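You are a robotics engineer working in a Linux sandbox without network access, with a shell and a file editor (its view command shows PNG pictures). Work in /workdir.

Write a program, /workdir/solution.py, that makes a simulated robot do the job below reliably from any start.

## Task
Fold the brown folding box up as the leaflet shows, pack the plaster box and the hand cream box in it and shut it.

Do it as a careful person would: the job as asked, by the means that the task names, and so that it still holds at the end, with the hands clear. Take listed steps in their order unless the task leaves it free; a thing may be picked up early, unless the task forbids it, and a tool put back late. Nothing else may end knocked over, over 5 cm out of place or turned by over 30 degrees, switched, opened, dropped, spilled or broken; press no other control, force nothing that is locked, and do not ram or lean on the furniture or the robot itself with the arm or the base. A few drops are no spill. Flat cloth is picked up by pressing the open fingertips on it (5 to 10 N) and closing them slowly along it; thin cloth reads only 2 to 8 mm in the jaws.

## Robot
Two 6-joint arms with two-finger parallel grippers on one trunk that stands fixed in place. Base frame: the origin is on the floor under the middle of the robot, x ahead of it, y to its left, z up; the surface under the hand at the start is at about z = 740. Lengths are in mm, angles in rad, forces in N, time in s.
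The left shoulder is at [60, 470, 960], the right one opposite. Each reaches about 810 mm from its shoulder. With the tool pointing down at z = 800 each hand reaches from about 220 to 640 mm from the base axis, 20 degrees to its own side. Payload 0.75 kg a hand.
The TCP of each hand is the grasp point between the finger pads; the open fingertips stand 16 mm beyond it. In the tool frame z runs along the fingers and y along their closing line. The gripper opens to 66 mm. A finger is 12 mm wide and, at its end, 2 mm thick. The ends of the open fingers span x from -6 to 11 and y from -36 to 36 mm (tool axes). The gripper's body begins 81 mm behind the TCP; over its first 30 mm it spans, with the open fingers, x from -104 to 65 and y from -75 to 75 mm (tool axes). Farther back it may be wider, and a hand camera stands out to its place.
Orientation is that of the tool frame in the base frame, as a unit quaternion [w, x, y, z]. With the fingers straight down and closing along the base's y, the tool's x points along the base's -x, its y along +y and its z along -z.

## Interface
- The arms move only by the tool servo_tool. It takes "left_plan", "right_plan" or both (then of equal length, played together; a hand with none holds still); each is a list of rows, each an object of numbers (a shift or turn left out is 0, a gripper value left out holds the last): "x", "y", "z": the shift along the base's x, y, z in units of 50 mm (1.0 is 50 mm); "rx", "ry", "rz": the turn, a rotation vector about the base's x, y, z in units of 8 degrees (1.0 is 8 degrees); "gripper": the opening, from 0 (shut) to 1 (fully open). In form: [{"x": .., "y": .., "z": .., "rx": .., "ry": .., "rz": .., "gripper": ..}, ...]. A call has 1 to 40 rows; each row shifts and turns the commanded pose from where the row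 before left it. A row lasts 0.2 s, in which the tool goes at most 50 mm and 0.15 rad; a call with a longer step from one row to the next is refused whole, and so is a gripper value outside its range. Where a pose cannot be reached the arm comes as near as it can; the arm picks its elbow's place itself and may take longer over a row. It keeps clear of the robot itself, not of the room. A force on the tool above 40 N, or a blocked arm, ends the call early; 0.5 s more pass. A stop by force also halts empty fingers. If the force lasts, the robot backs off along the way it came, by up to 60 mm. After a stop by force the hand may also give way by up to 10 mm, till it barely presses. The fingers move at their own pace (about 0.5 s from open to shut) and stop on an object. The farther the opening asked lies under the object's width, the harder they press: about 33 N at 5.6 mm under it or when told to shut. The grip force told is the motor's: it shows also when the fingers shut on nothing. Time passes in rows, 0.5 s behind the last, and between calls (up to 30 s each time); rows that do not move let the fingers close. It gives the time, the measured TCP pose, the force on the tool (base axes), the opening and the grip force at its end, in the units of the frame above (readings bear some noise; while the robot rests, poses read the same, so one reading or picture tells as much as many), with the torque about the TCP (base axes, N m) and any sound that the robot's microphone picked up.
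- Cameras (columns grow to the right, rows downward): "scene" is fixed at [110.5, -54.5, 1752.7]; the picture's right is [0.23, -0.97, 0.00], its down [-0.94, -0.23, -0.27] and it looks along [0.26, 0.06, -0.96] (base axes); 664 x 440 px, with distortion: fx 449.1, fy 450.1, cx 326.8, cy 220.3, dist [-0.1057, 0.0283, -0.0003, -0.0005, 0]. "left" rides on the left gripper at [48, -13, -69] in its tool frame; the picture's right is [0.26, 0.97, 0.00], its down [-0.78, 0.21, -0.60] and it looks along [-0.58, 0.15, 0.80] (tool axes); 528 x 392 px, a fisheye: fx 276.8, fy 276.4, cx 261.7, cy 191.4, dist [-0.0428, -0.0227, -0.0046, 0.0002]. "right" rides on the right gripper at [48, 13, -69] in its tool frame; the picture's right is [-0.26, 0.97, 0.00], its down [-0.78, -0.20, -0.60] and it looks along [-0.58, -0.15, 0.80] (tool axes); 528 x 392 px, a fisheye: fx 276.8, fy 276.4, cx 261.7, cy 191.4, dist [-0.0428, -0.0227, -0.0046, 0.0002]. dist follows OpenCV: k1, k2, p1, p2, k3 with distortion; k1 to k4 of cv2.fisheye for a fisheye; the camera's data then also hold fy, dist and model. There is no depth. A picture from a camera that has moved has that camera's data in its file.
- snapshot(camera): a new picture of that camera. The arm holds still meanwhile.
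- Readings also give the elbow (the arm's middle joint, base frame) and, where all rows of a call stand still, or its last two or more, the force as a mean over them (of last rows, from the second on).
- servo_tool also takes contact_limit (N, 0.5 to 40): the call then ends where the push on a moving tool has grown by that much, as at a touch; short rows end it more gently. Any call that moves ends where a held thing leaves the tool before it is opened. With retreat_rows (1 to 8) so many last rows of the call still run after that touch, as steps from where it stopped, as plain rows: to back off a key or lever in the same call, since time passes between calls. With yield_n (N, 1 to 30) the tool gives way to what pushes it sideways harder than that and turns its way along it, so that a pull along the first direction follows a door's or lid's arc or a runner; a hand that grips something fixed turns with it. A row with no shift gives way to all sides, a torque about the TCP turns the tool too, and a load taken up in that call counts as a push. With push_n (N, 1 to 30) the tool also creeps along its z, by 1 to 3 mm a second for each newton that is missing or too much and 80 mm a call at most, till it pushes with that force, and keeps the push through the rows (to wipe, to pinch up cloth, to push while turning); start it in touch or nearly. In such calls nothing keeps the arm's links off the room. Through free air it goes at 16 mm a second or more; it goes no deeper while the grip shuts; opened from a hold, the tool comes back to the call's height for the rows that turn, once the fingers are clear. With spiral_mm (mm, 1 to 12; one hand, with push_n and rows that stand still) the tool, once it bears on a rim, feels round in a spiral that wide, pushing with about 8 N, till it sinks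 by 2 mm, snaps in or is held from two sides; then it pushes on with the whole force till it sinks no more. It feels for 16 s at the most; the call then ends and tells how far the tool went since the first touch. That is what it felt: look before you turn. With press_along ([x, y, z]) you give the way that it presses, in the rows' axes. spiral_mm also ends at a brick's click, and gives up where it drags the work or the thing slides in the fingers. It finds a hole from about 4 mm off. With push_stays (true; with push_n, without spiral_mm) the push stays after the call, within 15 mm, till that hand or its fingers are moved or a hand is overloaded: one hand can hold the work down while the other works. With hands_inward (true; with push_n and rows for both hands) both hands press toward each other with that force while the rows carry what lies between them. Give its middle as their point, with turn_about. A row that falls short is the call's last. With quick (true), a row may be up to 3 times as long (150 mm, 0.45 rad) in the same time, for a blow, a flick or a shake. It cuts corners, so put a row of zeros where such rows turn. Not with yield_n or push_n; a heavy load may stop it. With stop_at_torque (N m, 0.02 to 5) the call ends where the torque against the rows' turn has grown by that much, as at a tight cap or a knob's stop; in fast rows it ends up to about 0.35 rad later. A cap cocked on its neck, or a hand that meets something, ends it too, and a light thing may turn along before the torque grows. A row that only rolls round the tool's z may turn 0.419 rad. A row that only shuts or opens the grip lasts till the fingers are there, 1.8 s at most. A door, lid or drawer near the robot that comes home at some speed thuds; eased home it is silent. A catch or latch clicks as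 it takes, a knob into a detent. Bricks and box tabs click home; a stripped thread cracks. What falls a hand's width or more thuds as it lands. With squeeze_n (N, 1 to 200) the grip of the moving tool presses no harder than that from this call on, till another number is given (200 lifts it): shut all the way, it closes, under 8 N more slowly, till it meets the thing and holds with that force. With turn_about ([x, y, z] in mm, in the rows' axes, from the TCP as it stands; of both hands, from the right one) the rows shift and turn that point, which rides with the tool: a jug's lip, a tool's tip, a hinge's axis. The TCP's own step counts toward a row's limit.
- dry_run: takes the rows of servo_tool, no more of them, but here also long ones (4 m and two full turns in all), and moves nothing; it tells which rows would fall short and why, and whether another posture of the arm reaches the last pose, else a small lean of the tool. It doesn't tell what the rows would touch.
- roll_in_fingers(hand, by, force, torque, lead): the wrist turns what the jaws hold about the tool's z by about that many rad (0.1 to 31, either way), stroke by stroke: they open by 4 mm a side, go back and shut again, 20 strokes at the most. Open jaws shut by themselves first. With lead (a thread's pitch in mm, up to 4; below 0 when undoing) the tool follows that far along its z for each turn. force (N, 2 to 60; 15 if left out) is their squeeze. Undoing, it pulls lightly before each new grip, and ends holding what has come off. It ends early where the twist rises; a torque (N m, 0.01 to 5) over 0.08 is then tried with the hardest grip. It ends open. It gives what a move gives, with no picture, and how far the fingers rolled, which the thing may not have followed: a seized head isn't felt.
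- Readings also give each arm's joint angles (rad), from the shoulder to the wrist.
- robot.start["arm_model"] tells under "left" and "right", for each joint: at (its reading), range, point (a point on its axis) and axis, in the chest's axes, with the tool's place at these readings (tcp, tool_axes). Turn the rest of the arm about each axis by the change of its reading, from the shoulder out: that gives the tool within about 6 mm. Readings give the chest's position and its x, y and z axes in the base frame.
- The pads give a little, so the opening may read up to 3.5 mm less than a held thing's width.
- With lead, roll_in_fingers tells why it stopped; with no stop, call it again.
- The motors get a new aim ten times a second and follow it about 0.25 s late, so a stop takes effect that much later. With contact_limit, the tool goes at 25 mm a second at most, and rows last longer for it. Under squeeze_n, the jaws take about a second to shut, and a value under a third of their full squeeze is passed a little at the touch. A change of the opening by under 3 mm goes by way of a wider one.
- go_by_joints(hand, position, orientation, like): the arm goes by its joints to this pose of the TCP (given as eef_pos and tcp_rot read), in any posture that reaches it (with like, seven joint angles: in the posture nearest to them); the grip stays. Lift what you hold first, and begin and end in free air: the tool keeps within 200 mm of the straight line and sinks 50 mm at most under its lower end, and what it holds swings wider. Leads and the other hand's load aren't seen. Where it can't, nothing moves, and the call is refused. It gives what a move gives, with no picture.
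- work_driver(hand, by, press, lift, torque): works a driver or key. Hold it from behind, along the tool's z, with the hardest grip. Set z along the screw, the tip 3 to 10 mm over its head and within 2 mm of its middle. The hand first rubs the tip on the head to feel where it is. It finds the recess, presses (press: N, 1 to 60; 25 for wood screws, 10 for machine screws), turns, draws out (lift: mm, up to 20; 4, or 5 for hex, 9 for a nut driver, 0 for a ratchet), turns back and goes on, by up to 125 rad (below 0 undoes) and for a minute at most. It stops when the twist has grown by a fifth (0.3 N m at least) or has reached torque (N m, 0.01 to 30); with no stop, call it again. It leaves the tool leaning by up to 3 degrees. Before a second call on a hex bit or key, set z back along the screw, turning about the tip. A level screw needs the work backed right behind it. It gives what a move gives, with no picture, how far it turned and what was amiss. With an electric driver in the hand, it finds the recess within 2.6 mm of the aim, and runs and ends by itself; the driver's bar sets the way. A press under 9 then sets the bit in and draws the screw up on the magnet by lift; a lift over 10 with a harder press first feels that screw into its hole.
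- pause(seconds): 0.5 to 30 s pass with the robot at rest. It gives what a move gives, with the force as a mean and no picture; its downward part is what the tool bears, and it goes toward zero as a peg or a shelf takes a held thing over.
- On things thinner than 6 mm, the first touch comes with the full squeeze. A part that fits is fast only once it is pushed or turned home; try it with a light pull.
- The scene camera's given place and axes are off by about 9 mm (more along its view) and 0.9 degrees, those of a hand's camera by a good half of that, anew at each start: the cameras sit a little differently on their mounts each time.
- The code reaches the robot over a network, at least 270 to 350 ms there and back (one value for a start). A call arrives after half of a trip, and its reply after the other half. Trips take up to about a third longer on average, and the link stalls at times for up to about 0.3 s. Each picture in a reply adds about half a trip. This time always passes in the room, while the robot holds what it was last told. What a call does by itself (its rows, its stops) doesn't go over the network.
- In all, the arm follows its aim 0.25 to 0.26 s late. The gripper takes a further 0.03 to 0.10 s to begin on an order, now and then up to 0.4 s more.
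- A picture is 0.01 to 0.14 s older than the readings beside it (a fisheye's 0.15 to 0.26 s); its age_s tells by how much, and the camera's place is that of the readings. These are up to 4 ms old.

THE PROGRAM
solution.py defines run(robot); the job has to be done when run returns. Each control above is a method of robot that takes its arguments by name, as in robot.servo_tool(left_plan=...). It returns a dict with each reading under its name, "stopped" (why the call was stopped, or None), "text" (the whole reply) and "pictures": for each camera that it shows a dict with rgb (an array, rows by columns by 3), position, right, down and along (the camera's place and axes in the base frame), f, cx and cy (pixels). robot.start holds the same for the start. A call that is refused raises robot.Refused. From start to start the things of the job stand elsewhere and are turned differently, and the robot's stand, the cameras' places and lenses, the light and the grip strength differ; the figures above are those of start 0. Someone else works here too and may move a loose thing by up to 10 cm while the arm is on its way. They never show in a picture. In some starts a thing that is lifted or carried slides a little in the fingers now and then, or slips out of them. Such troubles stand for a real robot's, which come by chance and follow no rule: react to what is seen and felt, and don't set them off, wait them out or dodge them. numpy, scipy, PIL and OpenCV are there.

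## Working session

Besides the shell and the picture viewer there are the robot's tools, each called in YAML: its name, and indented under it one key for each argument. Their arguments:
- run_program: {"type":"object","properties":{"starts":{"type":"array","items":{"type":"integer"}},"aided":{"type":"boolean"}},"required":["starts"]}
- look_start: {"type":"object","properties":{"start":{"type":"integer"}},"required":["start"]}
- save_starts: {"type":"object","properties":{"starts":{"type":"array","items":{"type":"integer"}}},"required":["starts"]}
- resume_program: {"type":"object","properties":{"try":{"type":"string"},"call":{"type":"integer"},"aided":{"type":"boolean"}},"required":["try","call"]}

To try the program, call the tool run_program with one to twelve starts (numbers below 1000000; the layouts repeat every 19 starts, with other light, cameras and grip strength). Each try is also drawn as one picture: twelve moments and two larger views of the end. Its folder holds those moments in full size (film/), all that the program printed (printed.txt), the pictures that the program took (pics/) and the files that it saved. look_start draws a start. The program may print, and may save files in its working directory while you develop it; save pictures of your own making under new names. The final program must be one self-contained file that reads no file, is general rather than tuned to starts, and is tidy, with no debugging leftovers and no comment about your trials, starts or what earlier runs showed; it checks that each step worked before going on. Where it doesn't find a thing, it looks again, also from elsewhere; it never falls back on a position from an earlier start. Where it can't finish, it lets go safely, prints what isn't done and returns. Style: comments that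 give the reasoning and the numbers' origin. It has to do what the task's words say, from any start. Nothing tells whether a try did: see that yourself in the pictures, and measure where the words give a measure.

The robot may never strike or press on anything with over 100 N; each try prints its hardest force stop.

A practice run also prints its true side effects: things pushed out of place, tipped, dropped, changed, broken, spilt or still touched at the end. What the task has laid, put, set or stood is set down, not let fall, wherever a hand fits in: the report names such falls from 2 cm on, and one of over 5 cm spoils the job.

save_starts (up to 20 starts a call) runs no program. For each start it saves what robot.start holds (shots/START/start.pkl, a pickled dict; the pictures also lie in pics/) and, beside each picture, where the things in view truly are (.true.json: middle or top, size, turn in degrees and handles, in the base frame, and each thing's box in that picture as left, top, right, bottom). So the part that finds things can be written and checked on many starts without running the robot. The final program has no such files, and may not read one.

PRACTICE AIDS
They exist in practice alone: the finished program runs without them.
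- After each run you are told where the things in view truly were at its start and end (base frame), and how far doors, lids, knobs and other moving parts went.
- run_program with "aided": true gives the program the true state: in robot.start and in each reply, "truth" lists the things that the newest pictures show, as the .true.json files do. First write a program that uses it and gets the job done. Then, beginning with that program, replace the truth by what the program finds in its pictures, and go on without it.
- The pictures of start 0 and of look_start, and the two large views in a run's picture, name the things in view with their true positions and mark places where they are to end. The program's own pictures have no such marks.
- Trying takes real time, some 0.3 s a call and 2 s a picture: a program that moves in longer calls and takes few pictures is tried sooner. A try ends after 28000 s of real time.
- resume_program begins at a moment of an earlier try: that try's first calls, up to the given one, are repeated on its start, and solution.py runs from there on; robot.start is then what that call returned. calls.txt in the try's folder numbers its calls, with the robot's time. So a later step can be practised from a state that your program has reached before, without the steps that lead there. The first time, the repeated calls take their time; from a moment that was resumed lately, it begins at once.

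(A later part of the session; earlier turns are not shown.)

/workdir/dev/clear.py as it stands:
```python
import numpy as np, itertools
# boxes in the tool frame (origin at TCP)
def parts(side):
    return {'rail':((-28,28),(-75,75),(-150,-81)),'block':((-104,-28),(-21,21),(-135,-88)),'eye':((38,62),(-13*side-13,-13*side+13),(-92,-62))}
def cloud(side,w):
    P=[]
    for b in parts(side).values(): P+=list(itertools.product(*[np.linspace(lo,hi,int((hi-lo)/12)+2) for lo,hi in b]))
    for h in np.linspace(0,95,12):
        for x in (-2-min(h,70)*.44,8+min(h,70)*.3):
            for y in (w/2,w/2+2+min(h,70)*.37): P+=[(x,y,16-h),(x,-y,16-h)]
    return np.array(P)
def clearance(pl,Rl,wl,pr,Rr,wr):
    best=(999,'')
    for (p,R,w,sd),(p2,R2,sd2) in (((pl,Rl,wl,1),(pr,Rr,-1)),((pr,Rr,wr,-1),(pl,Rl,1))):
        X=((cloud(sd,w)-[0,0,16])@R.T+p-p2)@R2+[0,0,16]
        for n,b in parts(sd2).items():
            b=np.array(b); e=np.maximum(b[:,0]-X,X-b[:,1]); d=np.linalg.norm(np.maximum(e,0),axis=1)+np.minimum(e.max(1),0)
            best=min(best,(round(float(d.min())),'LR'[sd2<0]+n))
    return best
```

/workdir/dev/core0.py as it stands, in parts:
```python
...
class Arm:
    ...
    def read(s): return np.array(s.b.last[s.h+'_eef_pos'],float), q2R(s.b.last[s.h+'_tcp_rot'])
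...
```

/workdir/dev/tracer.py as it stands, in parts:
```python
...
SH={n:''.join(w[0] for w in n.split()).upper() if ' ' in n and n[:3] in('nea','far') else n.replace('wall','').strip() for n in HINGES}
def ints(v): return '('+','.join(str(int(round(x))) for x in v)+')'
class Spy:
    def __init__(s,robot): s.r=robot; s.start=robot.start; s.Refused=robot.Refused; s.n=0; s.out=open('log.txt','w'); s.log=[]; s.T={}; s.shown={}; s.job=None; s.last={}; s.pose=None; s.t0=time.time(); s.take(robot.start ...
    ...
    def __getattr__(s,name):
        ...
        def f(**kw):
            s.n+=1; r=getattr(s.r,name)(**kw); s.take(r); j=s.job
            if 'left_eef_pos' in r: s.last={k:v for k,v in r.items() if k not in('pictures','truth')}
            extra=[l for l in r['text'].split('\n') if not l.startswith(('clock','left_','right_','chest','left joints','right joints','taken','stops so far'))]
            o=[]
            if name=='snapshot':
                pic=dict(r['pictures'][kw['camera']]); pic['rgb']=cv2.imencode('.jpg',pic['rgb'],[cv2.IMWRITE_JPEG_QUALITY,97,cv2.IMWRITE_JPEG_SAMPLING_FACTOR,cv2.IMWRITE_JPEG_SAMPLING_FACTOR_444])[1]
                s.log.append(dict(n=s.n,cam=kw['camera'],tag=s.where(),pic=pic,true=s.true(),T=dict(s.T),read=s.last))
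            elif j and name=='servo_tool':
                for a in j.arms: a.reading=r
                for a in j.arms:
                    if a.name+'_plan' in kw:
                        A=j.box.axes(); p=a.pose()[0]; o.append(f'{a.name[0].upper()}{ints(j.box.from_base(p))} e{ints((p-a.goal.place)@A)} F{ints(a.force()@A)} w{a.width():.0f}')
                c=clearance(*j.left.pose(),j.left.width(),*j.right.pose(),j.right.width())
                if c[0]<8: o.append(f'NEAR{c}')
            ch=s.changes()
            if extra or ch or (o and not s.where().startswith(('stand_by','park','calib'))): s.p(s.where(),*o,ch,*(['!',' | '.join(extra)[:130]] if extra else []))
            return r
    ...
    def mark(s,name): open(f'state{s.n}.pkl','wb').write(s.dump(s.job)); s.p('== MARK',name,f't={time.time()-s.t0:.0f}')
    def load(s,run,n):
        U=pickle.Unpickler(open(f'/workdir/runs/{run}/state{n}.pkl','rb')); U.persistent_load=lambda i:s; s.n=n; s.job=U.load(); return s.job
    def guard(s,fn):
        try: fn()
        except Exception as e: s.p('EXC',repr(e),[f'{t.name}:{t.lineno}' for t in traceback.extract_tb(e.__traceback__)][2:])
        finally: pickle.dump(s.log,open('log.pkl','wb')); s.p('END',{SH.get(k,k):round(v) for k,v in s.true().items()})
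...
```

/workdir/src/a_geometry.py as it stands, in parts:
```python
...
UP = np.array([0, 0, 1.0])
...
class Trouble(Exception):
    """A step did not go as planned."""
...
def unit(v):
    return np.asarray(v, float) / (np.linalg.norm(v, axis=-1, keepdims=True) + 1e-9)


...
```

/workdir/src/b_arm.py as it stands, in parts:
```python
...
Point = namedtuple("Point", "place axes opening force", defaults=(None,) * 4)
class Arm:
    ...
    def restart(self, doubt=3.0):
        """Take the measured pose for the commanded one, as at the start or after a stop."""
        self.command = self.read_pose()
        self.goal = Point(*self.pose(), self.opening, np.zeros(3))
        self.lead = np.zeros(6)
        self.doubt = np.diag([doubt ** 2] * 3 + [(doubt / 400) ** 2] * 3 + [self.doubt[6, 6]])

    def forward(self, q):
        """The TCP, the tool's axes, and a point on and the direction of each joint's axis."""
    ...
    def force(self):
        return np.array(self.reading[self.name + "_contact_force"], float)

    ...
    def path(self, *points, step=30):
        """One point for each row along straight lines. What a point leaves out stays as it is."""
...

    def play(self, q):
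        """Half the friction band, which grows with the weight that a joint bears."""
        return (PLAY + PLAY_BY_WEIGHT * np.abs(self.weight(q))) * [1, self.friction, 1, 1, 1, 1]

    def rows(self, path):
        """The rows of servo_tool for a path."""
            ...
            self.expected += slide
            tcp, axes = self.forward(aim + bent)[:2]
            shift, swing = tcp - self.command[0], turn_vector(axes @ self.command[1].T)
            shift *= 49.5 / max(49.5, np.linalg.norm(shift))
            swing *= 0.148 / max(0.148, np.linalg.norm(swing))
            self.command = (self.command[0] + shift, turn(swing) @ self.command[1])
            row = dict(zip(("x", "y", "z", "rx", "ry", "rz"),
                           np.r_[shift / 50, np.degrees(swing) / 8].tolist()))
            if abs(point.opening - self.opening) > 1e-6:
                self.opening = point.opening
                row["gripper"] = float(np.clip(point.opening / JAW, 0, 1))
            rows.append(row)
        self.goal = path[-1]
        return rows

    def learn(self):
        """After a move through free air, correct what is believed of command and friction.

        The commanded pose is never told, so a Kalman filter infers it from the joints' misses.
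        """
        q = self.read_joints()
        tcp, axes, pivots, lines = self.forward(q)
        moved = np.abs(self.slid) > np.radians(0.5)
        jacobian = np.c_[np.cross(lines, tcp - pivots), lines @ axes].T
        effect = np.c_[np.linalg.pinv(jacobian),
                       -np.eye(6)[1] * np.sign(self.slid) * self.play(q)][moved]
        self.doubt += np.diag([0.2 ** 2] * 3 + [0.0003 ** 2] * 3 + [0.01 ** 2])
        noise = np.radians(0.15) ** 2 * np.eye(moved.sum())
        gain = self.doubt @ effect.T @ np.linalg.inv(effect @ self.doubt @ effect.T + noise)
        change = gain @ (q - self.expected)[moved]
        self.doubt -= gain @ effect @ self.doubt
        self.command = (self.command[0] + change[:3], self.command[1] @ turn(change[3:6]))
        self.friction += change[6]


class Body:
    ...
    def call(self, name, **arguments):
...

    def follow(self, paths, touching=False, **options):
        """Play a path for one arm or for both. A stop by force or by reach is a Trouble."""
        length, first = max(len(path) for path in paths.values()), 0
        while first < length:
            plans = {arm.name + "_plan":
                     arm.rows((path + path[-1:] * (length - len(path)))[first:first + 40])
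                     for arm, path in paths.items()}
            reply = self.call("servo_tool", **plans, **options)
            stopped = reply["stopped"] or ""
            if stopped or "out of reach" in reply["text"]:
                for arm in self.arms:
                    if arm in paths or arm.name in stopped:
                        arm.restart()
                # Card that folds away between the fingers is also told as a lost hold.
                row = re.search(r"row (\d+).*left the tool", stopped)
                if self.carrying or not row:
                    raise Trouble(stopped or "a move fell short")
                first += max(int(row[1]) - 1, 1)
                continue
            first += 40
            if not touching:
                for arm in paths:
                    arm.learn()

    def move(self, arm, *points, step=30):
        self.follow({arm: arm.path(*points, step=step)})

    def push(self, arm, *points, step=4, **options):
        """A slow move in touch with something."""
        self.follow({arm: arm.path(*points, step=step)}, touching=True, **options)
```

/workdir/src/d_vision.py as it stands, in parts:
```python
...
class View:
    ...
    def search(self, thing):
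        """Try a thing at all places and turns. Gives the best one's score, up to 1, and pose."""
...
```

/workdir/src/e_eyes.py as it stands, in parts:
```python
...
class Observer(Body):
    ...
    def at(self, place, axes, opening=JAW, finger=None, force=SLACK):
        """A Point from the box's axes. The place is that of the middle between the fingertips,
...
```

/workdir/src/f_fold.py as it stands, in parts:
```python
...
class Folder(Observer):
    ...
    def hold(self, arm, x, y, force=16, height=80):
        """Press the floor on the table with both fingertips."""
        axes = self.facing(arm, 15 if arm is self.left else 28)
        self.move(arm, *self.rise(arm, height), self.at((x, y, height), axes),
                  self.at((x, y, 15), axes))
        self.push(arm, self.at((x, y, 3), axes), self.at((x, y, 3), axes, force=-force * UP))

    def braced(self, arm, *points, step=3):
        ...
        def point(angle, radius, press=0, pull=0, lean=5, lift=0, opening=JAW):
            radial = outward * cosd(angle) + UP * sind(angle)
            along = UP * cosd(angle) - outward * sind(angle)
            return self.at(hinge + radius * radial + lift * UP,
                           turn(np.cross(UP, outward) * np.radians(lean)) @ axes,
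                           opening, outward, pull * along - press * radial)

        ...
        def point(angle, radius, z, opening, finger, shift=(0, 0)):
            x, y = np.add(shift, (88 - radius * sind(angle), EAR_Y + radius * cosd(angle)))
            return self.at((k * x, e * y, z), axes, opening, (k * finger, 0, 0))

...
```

run_program:
  starts: [0,7]
  aided: true

```text
start 0: the program ran to its end; ended at 393 s after 149 calls; force stops 1, the hardest at 40 N; side effects: order box left side is still touched; order box left back ear is still touched; picture: runs/057_start0/film.png
truly, at the start (base frame, mm): brown folding box middle [420.0, 70.0, 741.0], turned 11.0 degrees; plaster box middle [569.0, -234.0, 751.0], turned 138.0 degrees; brown folding box inside top [420.0, 72.0, 743.0], turned 11.0 degrees; hand cream box middle [347.0, -199.0, 753.0], turned -101.0 degrees; brown folding box left back ear middle [290.0, 149.0, 741.0], turned to 0.0 degrees (shut 90.0, open 0.0); brown folding box left side middle [309.0, 48.0, 741.0], turned to -0.0 degrees (shut 90.0, open 0.0); brown folding box back wall middle [400.0, 172.0, 741.0], turned to -0.0 degrees (shut 90.0, open 0.0); brown folding box left lid wing middle [280.0, 251.0, 741.0], turned to 0.0 degrees (shut 90.0, open 0.0); brown folding box lid middle [381.0, 268.0, 741.0], turned to 0.0 degrees (shut 90.0, open 0.0); brown folding box left front ear middle [329.0, -52.0, 741.0], turned to -0.0 degrees (shut 90.0, open 0.0); brown folding box inner wall middle [452.0, -89.0, 741.0], turned to -0.0 degrees (shut 90.0, open 0.0); brown folding box front wall middle [440.0, -31.0, 741.0], turned to -0.0 degrees (shut 90.0, open 0.0); brown folding box right back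 ear middle [511.0, 193.0, 741.0], turned to 0.0 degrees (shut 90.0, open 0.0); brown folding box wall top middle [446.0, -60.0, 741.0], turned to -0.0 degrees (shut 90.0, open 0.0); brown folding box right side middle [531.0, 92.0, 741.0], turned to -0.0 degrees (shut 90.0, open 0.0); yellow-taped parcel middle [338.0, -435.0, 761.0], turned -93.0 degrees
truly, at the end (base frame, mm): brown folding box middle [391.0, 68.0, 741.0], turned 2.0 degrees; plaster box middle [569.0, -234.0, 751.0], turned 138.0 degrees; brown folding box inside top [391.0, 70.0, 743.0], turned 2.0 degrees; hand cream box middle [347.0, -199.0, 753.0], turned -101.0 degrees; brown folding box left back ear middle [323.0, 117.0, 767.0], turned to 138.8 degrees (shut 90.0, open 0.0); brown folding box left side middle [306.0, 65.0, 768.0], turned to 92.9 degrees (shut 90.0, open 0.0); brown folding box front wall middle [395.0, -35.0, 742.0], turned to 0.1 degrees (shut 90.0, open 0.0); brown folding box back wall middle [387.0, 172.0, 742.0], turned to 0.0 degrees (shut 90.0, open 0.0); brown folding box wall top middle [396.0, -65.0, 742.0], turned to -0.1 degrees (shut 90.0, open 0.0); brown folding box left front ear middle [289.0, -30.0, 769.0], turned to -42.5 degrees (shut 90.0, open 0.0); brown folding box right side middle [478.0, 72.0, 768.0], turned to 87.9 degrees (shut 90.0, open 0.0); brown folding box inner wall middle [397.0, -94.0, 742.0], turned to 0.0 degrees (shut 90.0, open 0.0); brown folding box right back ear middle [446.0, 145.0, 769.0], turned to 88.0 degrees (shut 90.0, open 0.0); brown folding box right front ear middle [501.0, -23.0, 767.0], turned to -42.2 degrees (shut 90.0, open 0.0); brown folding box left lid wing middle [281.0, 269.0, 742.0], turned to 0.1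 degrees (shut 90.0, open 0.0); brown folding box lid middle [383.0, 269.0, 742.0], turned to -0.1 degrees (shut 90.0, open 0.0)
truly, parts that move: brown folding box left back ear turns from 90 (shut) to 0 (open) degrees: 0 at the start, -68.6 to 142 on the way, 138.8 at the end; brown folding box left side turns from 90 (shut) to 0 (open) degrees: -0 at the start, -0 to 160.1 on the way, 92.9 at the end; brown folding box back wall turns from 90 (shut) to 0 (open) degrees: -0 at the start, -0 to 0.2 on the way, 0 at the end; brown folding box left lid wing turns from 90 (shut) to 0 (open) degrees: 0 at the start, 0 to 0.1 on the way, 0.1 at the end; brown folding box lid turns from 90 (shut) to 0 (open) degrees: 0 at the start, -0.2 to 0.1 on the way, -0.1 at the end; brown folding box left front ear turns from 90 (shut) to 0 (open) degrees: -0 at the start, -75.6 to -0 on the way, -42.5 at the end; brown folding box inner wall turns from 90 (shut) to 0 (open) degrees: -0 at the start, -0 to 0.1 on the way, 0 at the end; brown folding box front wall turns from 90 (shut) to 0 (open) degrees: -0 at the start, -0 to 0.1 on the way, 0.1 at the end

start 7: the program ran to its end; ended at 61 s after 22 calls; force stops 0; side effects: none; picture: runs/057_start7/film.png
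truly, at the start (base frame, mm): brown folding box middle [423.0, -5.0, 741.0], turned -16.0 degrees; plaster box middle [566.0, -283.0, 751.0], turned -97.0 degrees; brown folding box inside top [424.0, -4.0, 743.0], turned -16.0 degrees; hand cream box middle [392.0, -302.0, 753.0], turned 133.0 degrees; yellow-taped parcel middle [338.0, -435.0, 761.0], turned -93.0 degrees; orange-taped parcel middle [338.0, -528.0, 766.0], turned -87.0 degrees; brown folding box left side middle [314.0, 26.0, 741.0], turned to -0.0 degrees (shut 90.0, open 0.0); brown folding box left back ear middle [343.0, 124.0, 741.0], turned to 0.0 degrees (shut 90.0, open 0.0); brown folding box back wall middle [452.0, 94.0, 741.0], turned to -0.0 degrees (shut 90.0, open 0.0); brown folding box left front ear middle [286.0, -73.0, 741.0], turned to -0.0 degrees (shut 90.0, open 0.0); brown folding box front wall middle [395.0, -105.0, 741.0], turned to -0.0 degrees (shut 90.0, open 0.0); brown folding box left lid wing middle [381.0, 219.0, 741.0], turned to 0.0 degrees (shut 90.0, open 0.0); purple-taped parcel middle [338.0, -621.0, 763.0], turned -91.0 degrees; brown folding box wall top middle [387.0, -133.0, 741.0], turned to -0.0 degrees (shut 90.0, open 0.0); brown folding box lid middle [479.0, 188.0, 741.0], turned to 0.0 degrees (shut 90.0, open 0.0); brown folding box inner wall middle [379.0, -162.0, 741.0], turned to -0.0 degrees (shut 90.0, open 0.0)
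truly, at the end (base frame, mm): brown folding box middle [423.0, -5.0, 741.0], turned -16.0 degrees; plaster box middle [566.0, -283.0, 751.0], turned -97.0 degrees; brown folding box inside top [424.0, -4.0, 743.0], turned -16.0 degrees; hand cream box middle [392.0, -302.0, 753.0], turned 133.0 degrees; yellow-taped parcel middle [338.0, -435.0, 761.0], turned -93.0 degrees; orange-taped parcel middle [338.0, -528.0, 766.0], turned -87.0 degrees; purple-taped parcel middle [338.0, -621.0, 763.0], turned -91.0 degrees; green face cloth middle [458.0, 533.0, 758.0], its own corners [[379.0, 535.0, 745.0], [461.0, 465.0, 743.0], [606.0, 580.0, 743.0], [356.0, 582.0, 743.0]], 39% lying open; brown folding box left lid wing middle [381.0, 219.0, 741.0], turned to 0.0 degrees (shut 90.0, open 0.0); red-taped parcel middle [338.0, -714.0, 765.0], turned -88.0 degrees; brown folding box lid flap middle [504.0, 278.0, 741.0], turned to 0.0 degrees (shut 90.0, open 0.0); route basket middle [515.0, -620.0, 787.0], turned -90.0 degrees; brown folding box inner wall middle [379.0, -162.0, 741.0], turned to -0.0 degrees (shut 90.0, open 0.0); brown folding box lid middle [479.0, 188.0, 741.0], turned to 0.0 degrees (shut 90.0, open 0.0); brown folding box wall top middle [387.0, -133.0, 741.0], turned to -0.0 degrees (shut 90.0, open 0.0); brown folding box left back ear middle [343.0, 124.0, 741.0], turned to 0.0 degrees (shut 90.0, open 0.0)
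truly, parts that move: brown folding box left side turns from 90 (shut) to 0 (open) degrees: -0 at the start, -0 to -0 on the way, -0 at the end; brown folding box left back ear turns from 90 (shut) to 0 (open) degrees: 0 at the start, 0 to 0 on the way, 0 at the end; brown folding box back wall turns from 90 (shut) to 0 (open) degrees: -0 at the start, -0 to -0 on the way, -0 at the end; brown folding box left front ear turns from 90 (shut) to 0 (open) degrees: -0 at the start, -0 to -0 on the way, -0 at the end; brown folding box front wall turns from 90 (shut) to 0 (open) degrees: -0 at the start, -0 to -0 on the way, -0 at the end; brown folding box left lid wing turns from 90 (shut) to 0 (open) degrees: 0 at the start, 0 to 0 on the way, 0 at the end; brown folding box wall top turns from 90 (shut) to 0 (open) degrees: -0 at the start, -0 to -0 on the way, -0 at the end; brown folding box lid turns from 90 (shut) to 0 (open) degrees: 0 at the start, 0 to 0 on the way, 0 at the end
```

```bash
cd /workdir; for d in runs/057*; do echo $d; cut -c1-170 $d/log.txt | head -50; done
```

```text
runs/057_start0
1 __init__:17 box(420,72,11,0) cream(347,-199,13,-101,0) plaster(569,-234,11,138,0)
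22    cal err [ 1.7 -0.3  1. ] 232/232 158/158 156/156 127/127 104/104 165/166 174/174 135/137 125/125
22    off [-1.  -0.  -0.3  0.8  1.9 -2.7] [ 0.8  0.5 -0.4 -2.4 -0.8 -0.7]
22 == MARK cal t=33
23 slide_blank:29 L(-1,108,16) e(-1,0,1) F(-1,2,2) w66 R(0,-168,14) e(0,0,0) F(-3,-2,2) w66 
24 slide_blank:36 L(-2,110,6) e(-2,3,2) F(0,-1,4) w66 R(3,-174,3) e(3,-6,0) F(5,0,3) w66 box(396,79,5,0)
28    see err [ 1.2 -1.2  0.9] 109/109 118/118 169/170
29 slide_blank:29 L(-1,109,15) e(-1,1,1) F(-1,1,2) w66 R(-1,-168,16) e(-1,0,1) F(-3,0,2) w66 
30 slide_blank:36 L(2,107,5) e(2,0,2) F(0,-1,12) w66 R(2,-172,3) e(2,-4,0) F(5,1,4) w66 box(393,78,3,0)
34    see err [ 0.9 -1.   1. ] 109/109 116/116 171/173
35 slide_blank:29 L(0,108,13) e(0,1,-1) F(-2,1,1) w66 R(0,-167,15) e(0,0,0) F(-2,-1,2) w66 
36 slide_blank:36 L(2,107,5) e(2,-1,2) F(-2,0,13) w66 R(3,-170,3) e(3,-2,0) F(5,2,2) w66 box(391,78,2,0)
40    see err [ 1.  -1.2  0.9] 109/109 115/115 171/171
77    cal err [-2.8 -0.8  0.8] 234/234 144/144 141/141 104/105 109/109 117/117 140/140 102/106 96/98 156/156 178/178 136/136 122/122 142/144 80/80 82/82 57/61
77    off [-0.7 -0.1  0.1  0.8  1.8 -2.7] [ 1.   0.4 -0.2 -2.3 -0.7 -0.3]
78 == MARK slid t=114
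79 hold:44 R(20,4,15) e(0,2,2) F(-3,-4,2) w66 
80 hold:46 R(21,2,3) e(1,0,1) F(6,11,27) w66 
82    see err [-2.8 -0.6  0.7] 110/110 170/174
83 pry:74 L(-112,31,13) e(1,0,0) F(0,0,1) w66 box(389,76,2,0)
84 pry:75 L(-106,31,4) e(1,0,1) F(-21,8,4) w66 R(21,3,3) e(1,-1,1) F(16,7,27) w66 
85 pry:77 L(-89,31,43) e(4,0,4) F(-16,3,8) w66 R(22,2,3) e(2,-1,1) F(10,-1,27) w66 NS=45 box(391,75,2,0)
86 pry:79 NS=50
87 pry:80 L(-104,31,41) e(0,0,0) F(1,-3,-2) w66 R(22,2,3) e(2,-2,1) F(-3,-3,24) w66 NS=25
88 hold:44 R(19,-27,15) e(-1,0,2) F(4,4,-3) w66 
89 hold:46 R(22,-26,3) e(2,1,1) F(7,10,20) w66 
90 raise_side:107 L(-109,53,8) e(1,0,-1) F(2,-3,-1) w66 R(21,-27,3) e(1,0,1) F(2,5,17) w66 
91 raise_side:108 L(-65,52,45) e(2,-1,0) F(-5,1,-1) w66 R(21,-27,3) e(1,0,1) F(1,-1,20) w66 NS=76
92 raise_side:109 L(-19,52,24) e(-2,-1,6) F(-12,8,25) w66 R(21,-28,2) e(1,0,1) F(7,6,19) w66 NS=149 NFE=-31 NBE=-31
93 raise_side:116 L(-16,52,17) e(1,-1,6) F(-9,5,22) w66 NS=160 NFE=-74 NBE=-69
94 raise_side:117 NFE=-76
95 raise_side:118 L(-52,52,93) e(1,-1,0) F(0,0,-3) w66 R(21,-28,3) e(1,0,1) F(-3,-2,21) w66 NS=95 NFE=-43 NBE=-38
99    see err [-2.6 -1.1  0.8] NS 95/95~0 NFE -43/-43~1 NBE -38/-38~1 122/122 140/141 197/208
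99 == MARK raise_side t=158
100 hold:44 R(-20,4,15) e(0,1,1) F(-2,-3,0) w66 
101 hold:46 R(-20,3,3) e(0,1,1) F(5,10,26) w66 
103    see err [-2.5 -0.7  0.5] 84/85 207/213
104 pry:74 L(112,31,12) e(-1,0,-1) F(1,-1,1) w66 
105 pry:75 L(106,30,5) e(-1,-1,1) F(17,0,2) w66 R(-20,3,3) e(0,1,1) F(-10,1,22) w66 box(391,73,2,0)
106 pry:77 L(90,30,43) e(-3,-1,4) F(15,-1,5) w66 R(-20,3,3) e(0,1,1) F(-7,4,28) w66 FS=46
108 pry:80 L(105,32,41) e(1,1,0) F(-5,4,1) w66 R(-20,2,3) e(0,0,1) F(5,7,28) w66 FS=23
109 hold:44 R(-20,-26,12) e(0,1,-1) F(4,4,-3) w66 
110 hold:46 R(-21,-27,3) e(-1,1,1) F(5,9,22) w66 
111 raise_side:107 L(110,54,9) e(0,1,1) F(4,-3,-2) w66 R(-21,-27,3) e(-1,0,1) F(-2,-2,19) w66 
112 raise_side:108 L(63,52,42) e(-3,-1,-2) F(7,-4,-4) w66 R(-21,-27,3) e(-1,1,1) F(-2,1,24) w66 FS=78
113 raise_side:109 L(23,54,26) e(6,1,9) F(11,-4,8) w66 R(-21,-27,3) e(-1,1,1) F(-6,0,20) w66 FS=142 FFE=-14 FBE=-14
114 raise_side:116 L(21,53,23) e(4,0,12) F(1,6,23) w66 FS=147 FFE=-26 FBE=-26
115 raise_side:116 L(21,53,18) e(4,0,12) F(-3,8,24) w66 FS=155 FFE=-55 FBE=-55
116 raise_side:117 FS=160 FFE=-75 FBE=-70
117 raise_side:118 L(54,53,94) e(1,0,1) F(0,0,-2) w66 R(-21,-27,3) e(-1,0,1) F(4,5,22) w66 FS=95 FFE=-42 FBE=-39
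runs/057_start7
1 __init__:17 box(424,-4,-16,0) cream(392,-302,13,133,0) plaster(566,-283,11,-97,0)
22    cal err [ 30.8 128.2 178.4] 76/130 93/171 113/215 68/146 47/119 87/188 82/164 68/142 52/118
22    off [ 0.5  0.3  0.3 -2.6  0.7 -0.5] [ 0.6  0.2 -0.3 -1.1  1.1 -3.4]
22 EXC Trouble('the pictures of the blank do not agree; it may have been moved') ['main:6', 'calibrate:81', 'calibrate:94']
22 END {'front': 0, 'top': 0, 'inner': 0, 'back': 0, 'lid': 0, 'flap': 0, 'NS': 0, 'NFE': 0, 'NBE': 0, 'NW': 0, 'FS': 0, 'FFE': 0, 'FBE': 0, 'FW': 0, 'x': 424, 'y': -4, '
```

```bash
cd /workdir; cut -c1-190 runs/057_start0/log.txt | tail -n +51; stat -c '%n %w %y' runs/057_start*/log.txt runs/057_start*/film.png; cd dev; C=3 S=0.7 python3 sheet.py 057_start7 3-8
```

```text
121    see err [-2.7 -0.6  0.8] FS 96/95~0 FFE -43/-42~1 FBE -38/-39~6 119/119 135/136 198/239
121 == MARK raise_side t=198
122 hold:44 R(16,-27,15) e(-2,0,1) F(-3,-4,0) w66 
123 hold:46 R(18,-27,3) e(0,1,1) F(6,10,21) w66 
125    see err [-2.9 -0.8  0.7] 120/120 185/219
126 fold_ear:145 L(105,114,8) e(-1,1,0) F(0,0,1) w66 
127 fold_ear:146 L(29,75,6) e(1,2,-2) F(-3,4,0) w30 FS=92 FBE=101
129 fold_ear:149 L(76,134,27) e(2,0,-1) F(-3,1,1) w44 FBE=58
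130 fold_ear:152 L(74,67,27) e(1,1,-1) F(-3,3,1) w44 FBE=114
131 fold_ear:153 L(74,58,28) e(2,1,0) F(-3,3,2) w33 FS=88 FBE=128
132 fold_ear:154 L(76,49,28) e(1,2,-1) F(-4,3,1) w24 FS=90 FBE=148
134 fold_ear:156 L(74,89,84) e(2,0,0) F(-1,1,-2) w40 FS=88 FBE=88 box(389,71,2,0)
138    see err [-3.1 -1.3  0.9] FBE 83/88~7 FS 88/88~0 124/125 135/136 208/221
138 == MARK fold_ear t=227
139 hold:44 R(-20,-27,15) e(-2,1,1) F(-2,-3,1) w66 
140 hold:46 R(-18,-27,3) e(0,0,1) F(5,9,24) w66 
142    see err [-2.5 -0.8  0.8] 100/101 223/231
143 fold_ear:145 L(-105,114,9) e(0,1,1) F(1,0,1) w66 
144 fold_ear:146 L(-28,75,7) e(0,2,-1) F(-1,3,0) w30 NS=92 NBE=100
146 fold_ear:149 L(-73,133,27) e(1,-1,-1) F(3,-2,-1) w44 NBE=58
147 fold_ear:152 L(-73,68,26) e(0,2,-2) F(-2,4,1) w44 NBE=112
148 fold_ear:153 L(-72,59,27) e(-1,2,-1) F(-1,3,1) w33 NBE=127
149 fold_ear:154 L(-75,57,27) e(0,10,-1) F(-3,1,3) w20 NBE=142 ! stopped in row 2 (right hand): the force on the tool passed its limit at 40 N (the readings are from after the stop); the com
149 EXC Trouble('stopped in row 2 (right hand): the force on the tool passed its limit at 40 N (the readings are from after the stop); the commanded pose is now the measured one') ['main:8',
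149 END {'front': 0, 'top': 0, 'inner': 0, 'back': 0, 'lid': 0, 'flap': 0, 'NS': 93, 'NFE': -42, 'NBE': 142, 'NW': 0, 'FS': 88, 'FFE': -42, 'FBE': 88, 'FW': 0, 'x': 391, 'y': 70, 'yaw': 2}
runs/057_start0/log.txt 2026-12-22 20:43:32.927447765 +0000 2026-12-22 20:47:36.923456683 +0000
runs/057_start7/log.txt 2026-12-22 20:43:33.975447803 +0000 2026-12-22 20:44:05.640150915 +0000
runs/057_start0/film.png 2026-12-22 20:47:52.723457261 +0000 1970-01-01 00:00:00.000000000 +0000
runs/057_start7/film.png 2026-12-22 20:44:10.339449133 +0000 1970-01-01 00:00:00.000000000 +0000
```

View /workdir/tmp/a.png

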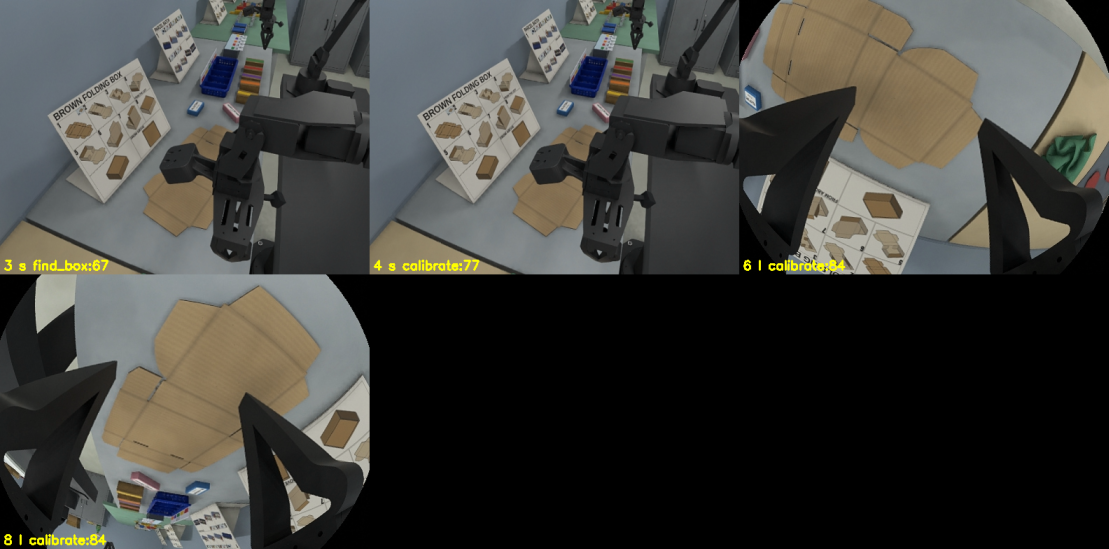

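```bash
cd /workdir && python3 - <<'EOF'
p='/workdir/dev/tracer.py'; s=open(p).read()
s=s.replace("elif j and name=='servo_tool':","elif j and name in('servo_tool','pause'):")
s=s.replace("""                c=clearance(""","""                    elif np.linalg.norm(a.force())>FMIN: o.append(f'[{a.name[0].upper()}{ints(a.force())}]')
                c=clearance(""")
s=s.replace("def ints(v)","FMIN=12\ndef ints(v)")
open(p,'w').write(s)
EOF
cat > solution.py <<'EOF'
import sys; sys.path.insert(0,'/workdir/dev')
from tracer import *
def run(robot):
    s=Spy(robot); s.guard(lambda:main(s))
def main(spy):
    s=spy.load('057_start0',138)
    for f,*a in ((s.fold_ear,-1,1),(s.fold_ear,-1,-1),(s.fold_ear,1,-1),(s.raise_front,),(s.roll_front,),(s.seat_tabs,),(s.raise_back,),(s.fold_wing,-1),(s.fold_wing,1),(s.fold_flap,),(s.stand_by,s.right),(s.shut,)):
        f(*a); spy.mark(f.__name__)
EOF
```

```text
(no output)
```

resume_program:
  try: "057_start0"
  call: 138
  aided: true

```text
start 0: the program ran to its end; ended at 452 s after 35 calls; force stops 0; side effects: none; picture: runs/058_start0/film.png
truly, at the start (base frame, mm): brown folding box middle [420.0, 70.0, 741.0], turned 11.0 degrees; plaster box middle [569.0, -234.0, 751.0], turned 138.0 degrees; brown folding box inside top [420.0, 72.0, 743.0], turned 11.0 degrees; hand cream box middle [347.0, -199.0, 753.0], turned -101.0 degrees; brown folding box left back ear middle [290.0, 149.0, 741.0], turned to 0.0 degrees (shut 90.0, open 0.0); brown folding box left side middle [309.0, 48.0, 741.0], turned to -0.0 degrees (shut 90.0, open 0.0); brown folding box back wall middle [400.0, 172.0, 741.0], turned to -0.0 degrees (shut 90.0, open 0.0); brown folding box left lid wing middle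 [280.0, 251.0, 741.0], turned to 0.0 degrees (shut 90.0, open 0.0); brown folding box lid middle [381.0, 268.0, 741.0], turned to 0.0 degrees (shut 90.0, open 0.0); brown folding box left front ear middle [329.0, -52.0, 741.0], turned to -0.0 degrees (shut 90.0, open 0.0); brown folding box inner wall middle [452.0, -89.0, 741.0], turned to -0.0 degrees (shut 90.0, open 0.0); brown folding box front wall middle [440.0, -31.0, 741.0], turned to -0.0 degrees (shut 90.0, open 0.0); brown folding box right back ear middle [511.0, 193.0, 741.0], turned to 0.0 degrees (shut 90.0, open 0.0); brown folding box wall top middle [446.0, -60.0, 741.0], turned to -0.0 degrees (shut 90.0, open 0.0); brown folding box right side middle [531.0, 92.0, 741.0], turned to -0.0 degrees (shut 90.0, open 0.0); yellow-taped parcel middle [338.0, -435.0, 761.0], turned -93.0 degrees
truly, at the end (base frame, mm): brown folding box middle [388.0, 62.0, 741.0], turned 2.0 degrees; plaster box middle [569.0, -234.0, 751.0], turned 138.0 degrees; brown folding box inside top [388.0, 63.0, 743.0], turned 2.0 degrees; hand cream box middle [347.0, -199.0, 753.0], turned -101.0 degrees; brown folding box right back ear middle [443.0, 138.0, 769.0], turned to 87.8 degrees (shut 90.0, open 0.0); brown folding box left back ear middle [328.0, 133.0, 768.0], turned to 89.3 degrees (shut 90.0, open 0.0); brown folding box back wall middle [384.0, 165.0, 742.0], turned to 0.0 degrees (shut 90.0, open 0.0); brown folding box lid middle [381.0, 263.0, 742.0], turned to -0.0 degrees (shut 90.0, open 0.0); brown folding box left front ear middle [331.0, -26.0, 768.0], turned to 65.1 degrees (shut 90.0, open 0.0); brown folding box front wall middle [392.0, -41.0, 742.0], turned to 0.4 degrees (shut 90.0, open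 0.0); brown folding box wall top middle [393.0, -71.0, 742.0], turned to -0.1 degrees (shut 90.0, open 0.0); brown folding box right front ear middle [498.0, -29.0, 767.0], turned to -42.1 degrees (shut 90.0, open 0.0); brown folding box inner wall middle [394.0, -101.0, 742.0], turned to 0.0 degrees (shut 90.0, open 0.0); brown folding box right side middle [475.0, 65.0, 768.0], turned to 87.9 degrees (shut 90.0, open 0.0); brown folding box right lid wing middle [483.0, 270.0, 742.0], turned to 0.0 degrees (shut 90.0, open 0.0); brown folding box left side middle [301.0, 59.0, 768.0], turned to 89.1 degrees (shut 90.0, open 0.0)
truly, parts that move: brown folding box left back ear turns from 90 (shut) to 0 (open) degrees: 0 at the start, -68.6 to 150.2 on the way, 89.3 at the end; brown folding box left side turns from 90 (shut) to 0 (open) degrees: -0 at the start, -0 to 160.1 on the way, 89.1 at the end; brown folding box back wall turns from 90 (shut) to 0 (open) degrees: -0 at the start, -0.9 to 0.2 on the way, 0 at the end; brown folding box left lid wing turns from 90 (shut) to 0 (open) degrees: 0 at the start, 0 to 0.1 on the way, 0.1 at the end; brown folding box lid turns from 90 (shut) to 0 (open) degrees: 0 at the start, -0.2 to 0.1 on the way, -0 at the end; brown folding box left front ear turns from 90 (shut) to 0 (open) degrees: -0 at the start, -75.6 to 112.7 on the way, 65.1 at the end; brown folding box inner wall turns from 90 (shut) to 0 (open) degrees: -0 at the start, -0 to 0.1 on the way, 0 at the end; brown folding box front wall turns from 90 (shut) to 0 (open) degrees: -0 at the start, -0 to 0.5 on the way, 0.4 at the end
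```

```bash
cd /workdir; cut -c1-170 runs/058*/log.txt
```

```text
139 hold:44 R(-19,-28,15) e(-1,0,1) F(-3,-4,1) w66 NS=94 NFE=-43 NBE=-38 FS=88 FFE=-42 FBE=88 box(390,72,2,0) cream(347,-199,13,-101,0) plaster(569,-234,11,138,0)
140 hold:46 R(-18,-27,3) e(0,1,2) F(6,9,21) w66 
142    see err [-2.8 -0.7  0.6] 102/103 222/231
143 fold_ear:145 L(-106,115,8) e(0,2,0) F(0,-1,2) w66 [R(4,10,21)] 
144 fold_ear:146 L(-28,75,7) e(1,1,-1) F(-2,2,1) w30 [R(4,9,22)] NS=92 NBE=100
145 fold_ear:148 [R(3,7,22)] 
146 fold_ear:149 L(-73,134,27) e(1,0,-1) F(2,-1,-2) w44 [R(3,6,21)] NBE=58
147 fold_ear:152 L(-74,68,26) e(-1,2,-2) F(-1,3,1) w44 [R(4,6,22)] NBE=112 box(389,70,2,0)
148 fold_ear:153 L(-73,60,26) e(-2,3,-2) F(-1,3,1) w33 [R(2,6,22)] NBE=127
149 fold_ear:154 L(-76,51,25) e(-1,3,-3) F(2,-2,1) w23 NBE=146 ! stopped in row 2 (left hand): the held thing left the tool; the commanded pose is now the measured one
150 fold_ear:154 L(-74,48,32) e(1,1,4) F(-1,2,-4) w23 NS=94 NBE=149
151 fold_ear:155 NBE=150 box(392,67,1,1)
152 fold_ear:156 L(-68,86,90) e(4,-3,6) F(0,1,-2) w38 NS=91 NBE=89 box(389,62,2,0)
156    see err [-2.6 -0.6  0.5] NBE 89/89~6 NS 92/91~0 150/150 154/157 197/212
156 == MARK fold_ear t=29
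157 hold:44 L(-18,18,16) e(0,0,2) F(1,-1,1) w66 
158 hold:46 L(-17,16,4) e(1,-2,2) F(7,-7,22) w66 
160    see err [-2.5 -1.4  0.8] 104/108 199/213
161 fold_ear:145 [L(6,-7,21)] R(-99,-91,50) e(10,17,42) F(1,1,2) w66 
162 fold_ear:146 [L(6,-7,21)] R(-17,-56,43) e(12,17,35) F(-2,-4,2) w30 NFE=112
163 fold_ear:148 [L(5,-5,22)] 
164 fold_ear:149 [L(4,-3,22)] R(-61,-115,65) e(13,19,37) F(3,3,-1) w44 NS=89 NFE=65
165 fold_ear:152 [L(5,-4,22)] R(-62,-48,62) e(12,18,34) F(-2,-3,1) w44 
166 fold_ear:153 [L(4,-4,21)] R(-59,-39,61) e(12,18,33) F(-3,-3,1) w34 
167 fold_ear:154 [L(3,-4,20)] R(-64,-29,62) e(11,18,34) F(-2,-4,1) w22 
168 fold_ear:155 [L(3,-3,22)] 
169 fold_ear:156 [L(4,-4,21)] R(-59,-69,116) e(13,20,32) F(-1,0,-2) w39 
173    see err [-3.1 -1.2  0.7] NFE 67/65~6 NS 90/89~0 103/103 129/130 198/203
173 EXC Trouble('the near front ear is at 67 degrees') ['main:8', 'fold_ear:160', 'require:121']
173 END {'front': 0, 'top': 0, 'inner': 0, 'back': 0, 'lid': 0, 'NS': 89, 'NFE': 65, 'NBE': 89, 'NW': 0, 'FS': 88, 'FFE': -42, 'FBE': 88, 'FW': 0, 'x': 388, 'y': 63, 'yaw
```

```bash
cd /workdir && python3 - <<'EOF'
p='/workdir/src/b_arm.py'; s=open(p).read()
a=s.index("    def follow(self"); b=s.index("    def move(self")
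s=s[:a]+'''    def follow(self, paths, touching=False):
        """Play a path for one arm or for both. A stop by force or by reach is a Trouble."""
        length, first = max(len(path) for path in paths.values()), 0
        resting = {arm: [arm.goal] for arm in self.arms if arm not in paths}
        for _ in range(length // 40 + 8):
            plans = {arm.name + "_plan":
                     arm.rows((path + path[-1:] * (length - len(path)))[first:first + 40])
                     for arm, path in paths.items()}
            reply = self.call("servo_tool", **plans)
            stopped = reply["stopped"] or ""
            if stopped or "out of reach" in reply["text"]:
                for arm in self.arms:
                    arm.restart()
                # Card that folds away between the fingers is told as a lost hold, and it can
                # jolt the resting hand. Then both hands take up their work again.
                row = re.search(r"row (\\d+)", stopped)
                if self.carrying or not row or not (
                        "left the tool" in stopped
                        or any(f"{arm.name} hand" in stopped for arm in resting)):
                    raise Trouble(stopped or "a move fell short")
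                paths = resting | paths
                first += int(row[1]) - 1
                continue
            if not touching:
                for arm in paths.keys() - resting:
                    arm.learn()
            first += 40
            if first >= length:
                return
        raise Trouble("a move is stopped again and again")

'''+s[b:]
s=s.replace('''        self.lead = np.zeros(6)
        self.doubt''','''        self.lead = np.zeros(6)
        self.halted = True
        self.doubt''')
s=s.replace('''            if abs(point.opening - self.opening) > 1e-6:
                self.opening = point.opening''','''            if self.halted or abs(point.opening - self.opening) > 1e-6:
                self.opening, self.halted = point.opening, False''')
s=s.replace('''        noise = np.radians(0.15)''','''        if np.linalg.norm(tcp - self.forward(self.expected)[0]) > 8:
            self.doubt += np.diag([5 ** 2] * 3 + [0.01 ** 2] * 3 + [0])
        noise = np.radians(0.15)''')
open(p,'w').write(s)
p='/workdir/src/f_fold.py'; s=open(p).read()
s=s.replace('''        self.push(arm, self.at((x, y, 3), axes), self.at((x, y, 3), axes, force=-force * UP))
''','''        self.push(arm, self.at((x, y, 3), axes), Point(force=force * arm.downward()))
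''')
open(p,'w').write(s)
p='/workdir/src/b_arm.py'; s=open(p).read()
s=s.replace('''    def play(self, q):''','''    def downward(self):
        """The force to ask for to press straight down: the arm also draws in as it presses."""
        return 0.2 * unit((self.goal.place - self.shoulder) * (1, 1, 0)) - UP

    def play(self, q):''')
open(p,'w').write(s)
EOF
```

```text
(no output)
```

resume_program:
  try: "057_start0"
  call: 138
  aided: true

```text
start 0: the program ran to its end; ended at 367 s after 0 calls; force stops 0; side effects: none; picture: runs/059_start0/film.png
truly, at the start (base frame, mm): brown folding box middle [420.0, 70.0, 741.0], turned 11.0 degrees; plaster box middle [569.0, -234.0, 751.0], turned 138.0 degrees; brown folding box inside top [420.0, 72.0, 743.0], turned 11.0 degrees; hand cream box middle [347.0, -199.0, 753.0], turned -101.0 degrees; brown folding box left back ear middle [290.0, 149.0, 741.0], turned to 0.0 degrees (shut 90.0, open 0.0); brown folding box left side middle [309.0, 48.0, 741.0], turned to -0.0 degrees (shut 90.0, open 0.0); brown folding box back wall middle [400.0, 172.0, 741.0], turned to -0.0 degrees (shut 90.0, open 0.0); brown folding box left lid wing middle [280.0, 251.0, 741.0], turned to 0.0 degrees (shut 90.0, open 0.0); brown folding box lid middle [381.0, 268.0, 741.0], turned to 0.0 degrees (shut 90.0, open 0.0); brown folding box left front ear middle [329.0, -52.0, 741.0], turned to -0.0 degrees (shut 90.0, open 0.0); brown folding box inner wall middle [452.0, -89.0, 741.0], turned to -0.0 degrees (shut 90.0, open 0.0); brown folding box front wall middle [440.0, -31.0, 741.0], turned to -0.0 degrees (shut 90.0, open 0.0); brown folding box right back ear middle [511.0, 193.0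, 741.0], turned to 0.0 degrees (shut 90.0, open 0.0); brown folding box wall top middle [446.0, -60.0, 741.0], turned to -0.0 degrees (shut 90.0, open 0.0); brown folding box right side middle [531.0, 92.0, 741.0], turned to -0.0 degrees (shut 90.0, open 0.0); yellow-taped parcel middle [338.0, -435.0, 761.0], turned -93.0 degrees
truly, at the end (base frame, mm): brown folding box middle [390.0, 70.0, 742.0], turned 2.0 degrees; plaster box middle [569.0, -234.0, 751.0], turned 138.0 degrees; brown folding box inside top [390.0, 72.0, 743.0], turned 2.0 degrees; hand cream box middle [347.0, -199.0, 753.0], turned -101.0 degrees; brown folding box right back ear middle [445.0, 147.0, 769.0], turned to 88.0 degrees (shut 90.0, open 0.0); brown folding box back wall middle [385.0, 173.0, 742.0], turned to -0.0 degrees (shut 90.0, open 0.0); brown folding box wall top middle [395.0, -63.0, 742.0], turned to -0.1 degrees (shut 90.0, open 0.0); brown folding box front wall middle [394.0, -33.0, 742.0], turned to 0.0 degrees (shut 90.0, open 0.0); brown folding box inner wall middle [396.0, -92.0, 742.0], turned to 0.0 degrees (shut 90.0, open 0.0); brown folding box left back ear middle [283.0, 162.0, 769.0], turned to -38.2 degrees (shut 90.0, open 0.0); brown folding box lid middle [381.0, 271.0, 742.0], turned to 0.0 degrees (shut 90.0, open 0.0); brown folding box left front ear middle [289.0, -29.0, 769.0], turned to -42.6 degrees (shut 90.0, open 0.0); brown folding box right front ear middle [501.0, -20.0, 767.0], turned to -42.2 degrees (shut 90.0, open 0.0); brown folding box left lid wing middle [279.0, 270.0, 742.0], turned to 0.1 degrees (shut 90.0, open 0.0); brown folding box right lid wing middle [483.0, 279.0, 742.0], turned to 0.0 degrees (shut 90.0, open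 0.0); brown folding box left side middle [305.0, 67.0, 768.0], turned to 94.4 degrees (shut 90.0, open 0.0)
truly, parts that move: brown folding box left back ear turns from 90 (shut) to 0 (open) degrees: 0 at the start, -38.2 to 0 on the way, -38.2 at the end; brown folding box left side turns from 90 (shut) to 0 (open) degrees: -0 at the start, -0 to 94.4 on the way, 94.4 at the end; brown folding box back wall turns from 90 (shut) to 0 (open) degrees: -0 at the start, -0 to -0 on the way, -0 at the end; brown folding box left lid wing turns from 90 (shut) to 0 (open) degrees: 0 at the start, 0 to 0.1 on the way, 0.1 at the end; brown folding box lid turns from 90 (shut) to 0 (open) degrees: 0 at the start, 0 to 0 on the way, 0 at the end; brown folding box left front ear turns from 90 (shut) to 0 (open) degrees: -0 at the start, -42.6 to -0 on the way, -42.6 at the end; brown folding box inner wall turns from 90 (shut) to 0 (open) degrees: -0 at the start, -0 to -0 on the way, 0 at the end; brown folding box front wall turns from 90 (shut) to 0 (open) degrees: -0 at the start, -0 to -0 on the way, 0 at the end
```

```bash
cd /workdir; cut -c1-150 runs/059*/log.txt | grep -v -E 'fold_ear:(14[589]|15[235]) |hold:44'
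```

```text
138 END {'front': 0, 'top': 0, 'inner': 0, 'back': 0, 'lid': 0, 'NS': 94, 'NFE': -43, 'NBE': -38, 'NW': 0, 'FFE': -42, 'FBE': 88, 'FW': 0, 'x': 390, '
```

```bash
cd /workdir && sed -i 's/^FMIN=12/FMIN=12; Arm.halted=False/' dev/tracer.py && cat > dev/lg <<'EOF'
#!/bin/bash
# lg [run glob] [drop regex] : trimmed logs
g=${1:-$(ls /workdir/runs | tail -1 | cut -c1-3)}
for d in /workdir/runs/$g*; do echo "## $d"; grep -v -E "^[0-9]+ (${2:-zzz})" $d/log.txt | awk -v a=${A:-0} -v b=${B:-9999} '$1>=a && $1<=b' | sed 's/ w66//g' | cut -c1-${W:-190} | tail -${N:-200}; tail -3 $d/printed.txt | cut -c1-200; done
EOF
chmod +x dev/lg
```

```text
(no output)
```

resume_program:
  try: "057_start0"
  call: 138
  aided: true

```text
start 0: the program ran to its end; ended at 576 s after 87 calls; force stops 0; side effects: none; picture: runs/060_start0/film.png
truly, at the start (base frame, mm): brown folding box middle [420.0, 70.0, 741.0], turned 11.0 degrees; plaster box middle [569.0, -234.0, 751.0], turned 138.0 degrees; brown folding box inside top [420.0, 72.0, 743.0], turned 11.0 degrees; hand cream box middle [347.0, -199.0, 753.0], turned -101.0 degrees; brown folding box left back ear middle [290.0, 149.0, 741.0], turned to 0.0 degrees (shut 90.0, open 0.0); brown folding box left side middle [309.0, 48.0, 741.0], turned to -0.0 degrees (shut 90.0, open 0.0); brown folding box back wall middle [400.0, 172.0, 741.0], turned to -0.0 degrees (shut 90.0, open 0.0); brown folding box left lid wing middle [280.0, 251.0, 741.0], turned to 0.0 degrees (shut 90.0, open 0.0); brown folding box lid middle [381.0, 268.0, 741.0], turned to 0.0 degrees (shut 90.0, open 0.0); brown folding box left front ear middle [329.0, -52.0, 741.0], turned to -0.0 degrees (shut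 90.0, open 0.0); brown folding box inner wall middle [452.0, -89.0, 741.0], turned to -0.0 degrees (shut 90.0, open 0.0); brown folding box front wall middle [440.0, -31.0, 741.0], turned to -0.0 degrees (shut 90.0, open 0.0); brown folding box right back ear middle [511.0, 193.0, 741.0], turned to 0.0 degrees (shut 90.0, open 0.0); brown folding box wall top middle [446.0, -60.0, 741.0], turned to -0.0 degrees (shut 90.0, open 0.0); brown folding box right side middle [531.0, 92.0, 741.0], turned to -0.0 degrees (shut 90.0, open 0.0); yellow-taped parcel middle [338.0, -435.0, 761.0], turned -93.0 degrees
truly, at the end (base frame, mm): brown folding box middle [395.0, 79.0, 742.0], turned 3.0 degrees; plaster box middle [569.0, -234.0, 751.0], turned 138.0 degrees; brown folding box inside top [395.0, 81.0, 743.0], turned 3.0 degrees; hand cream box middle [347.0, -199.0, 753.0], turned -101.0 degrees; brown folding box inner wall middle [399.0, -7.0, 802.0], turned to 41.8 degrees (shut 90.0, open 0.0); brown folding box wall top middle [400.0, -30.0, 786.0], turned to 57.1 degrees (shut 90.0, open 0.0); brown folding box front wall middle [400.0, -15.0, 762.0], turned to 50.3 degrees (shut 90.0, open 0.0); brown folding box left back ear middle [335.0, 150.0, 768.0], turned to 87.9 degrees (shut 90.0, open 0.0); brown folding box right back ear middle [449.0, 156.0, 768.0], turned to 86.8 degrees (shut 90.0, open 0.0); brown folding box left front ear middle [342.0, 2.0, 768.0], turned to 88.3 degrees (shut 90.0, open 0.0); brown folding box back wall middle [391.0, 182.0, 742.0], turned to -0.0 degrees (shut 90.0, open 0.0); brown folding box right front ear middle [456.0, 8.0, 768.0], turned to 88.8 degrees (shut 90.0, open 0.0); brown folding box lid middle [386.0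, 280.0, 741.0], turned to 0.0 degrees (shut 90.0, open 0.0); brown folding box left side middle [309.0, 75.0, 768.0], turned to 90.4 degrees (shut 90.0, open 0.0); brown folding box right side middle [482.0, 83.0, 768.0], turned to 90.3 degrees (shut 90.0, open 0.0); brown folding box left lid wing middle [284.0, 279.0, 742.0], turned to 0.1 degrees (shut 90.0, open 0.0)
truly, parts that move: brown folding box left back ear turns from 90 (shut) to 0 (open) degrees: 0 at the start, -38.2 to 149.8 on the way, 87.9 at the end; brown folding box left side turns from 90 (shut) to 0 (open) degrees: -0 at the start, -0 to 94.4 on the way, 90.4 at the end; brown folding box back wall turns from 90 (shut) to 0 (open) degrees: -0 at the start, -0.1 to 2.3 on the way, -0 at the end; brown folding box left lid wing turns from 90 (shut) to 0 (open) degrees: 0 at the start, 0 to 0.1 on the way, 0.1 at the end; brown folding box lid turns from 90 (shut) to 0 (open) degrees: 0 at the start, -0.1 to 2.6 on the way, 0 at the end; brown folding box left front ear turns from 90 (shut) to 0 (open) degrees: -0 at the start, -42.6 to 150.8 on the way, 88.3 at the end; brown folding box inner wall turns from 90 (shut) to 0 (open) degrees: -0 at the start, -0.7 to 76.1 on the way, 41.8 at the end; brown folding box front wall turns from 90 (shut) to 0 (open) degrees: -0 at the start, -0 to 90.5 on the way, 50.3 at the end
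```

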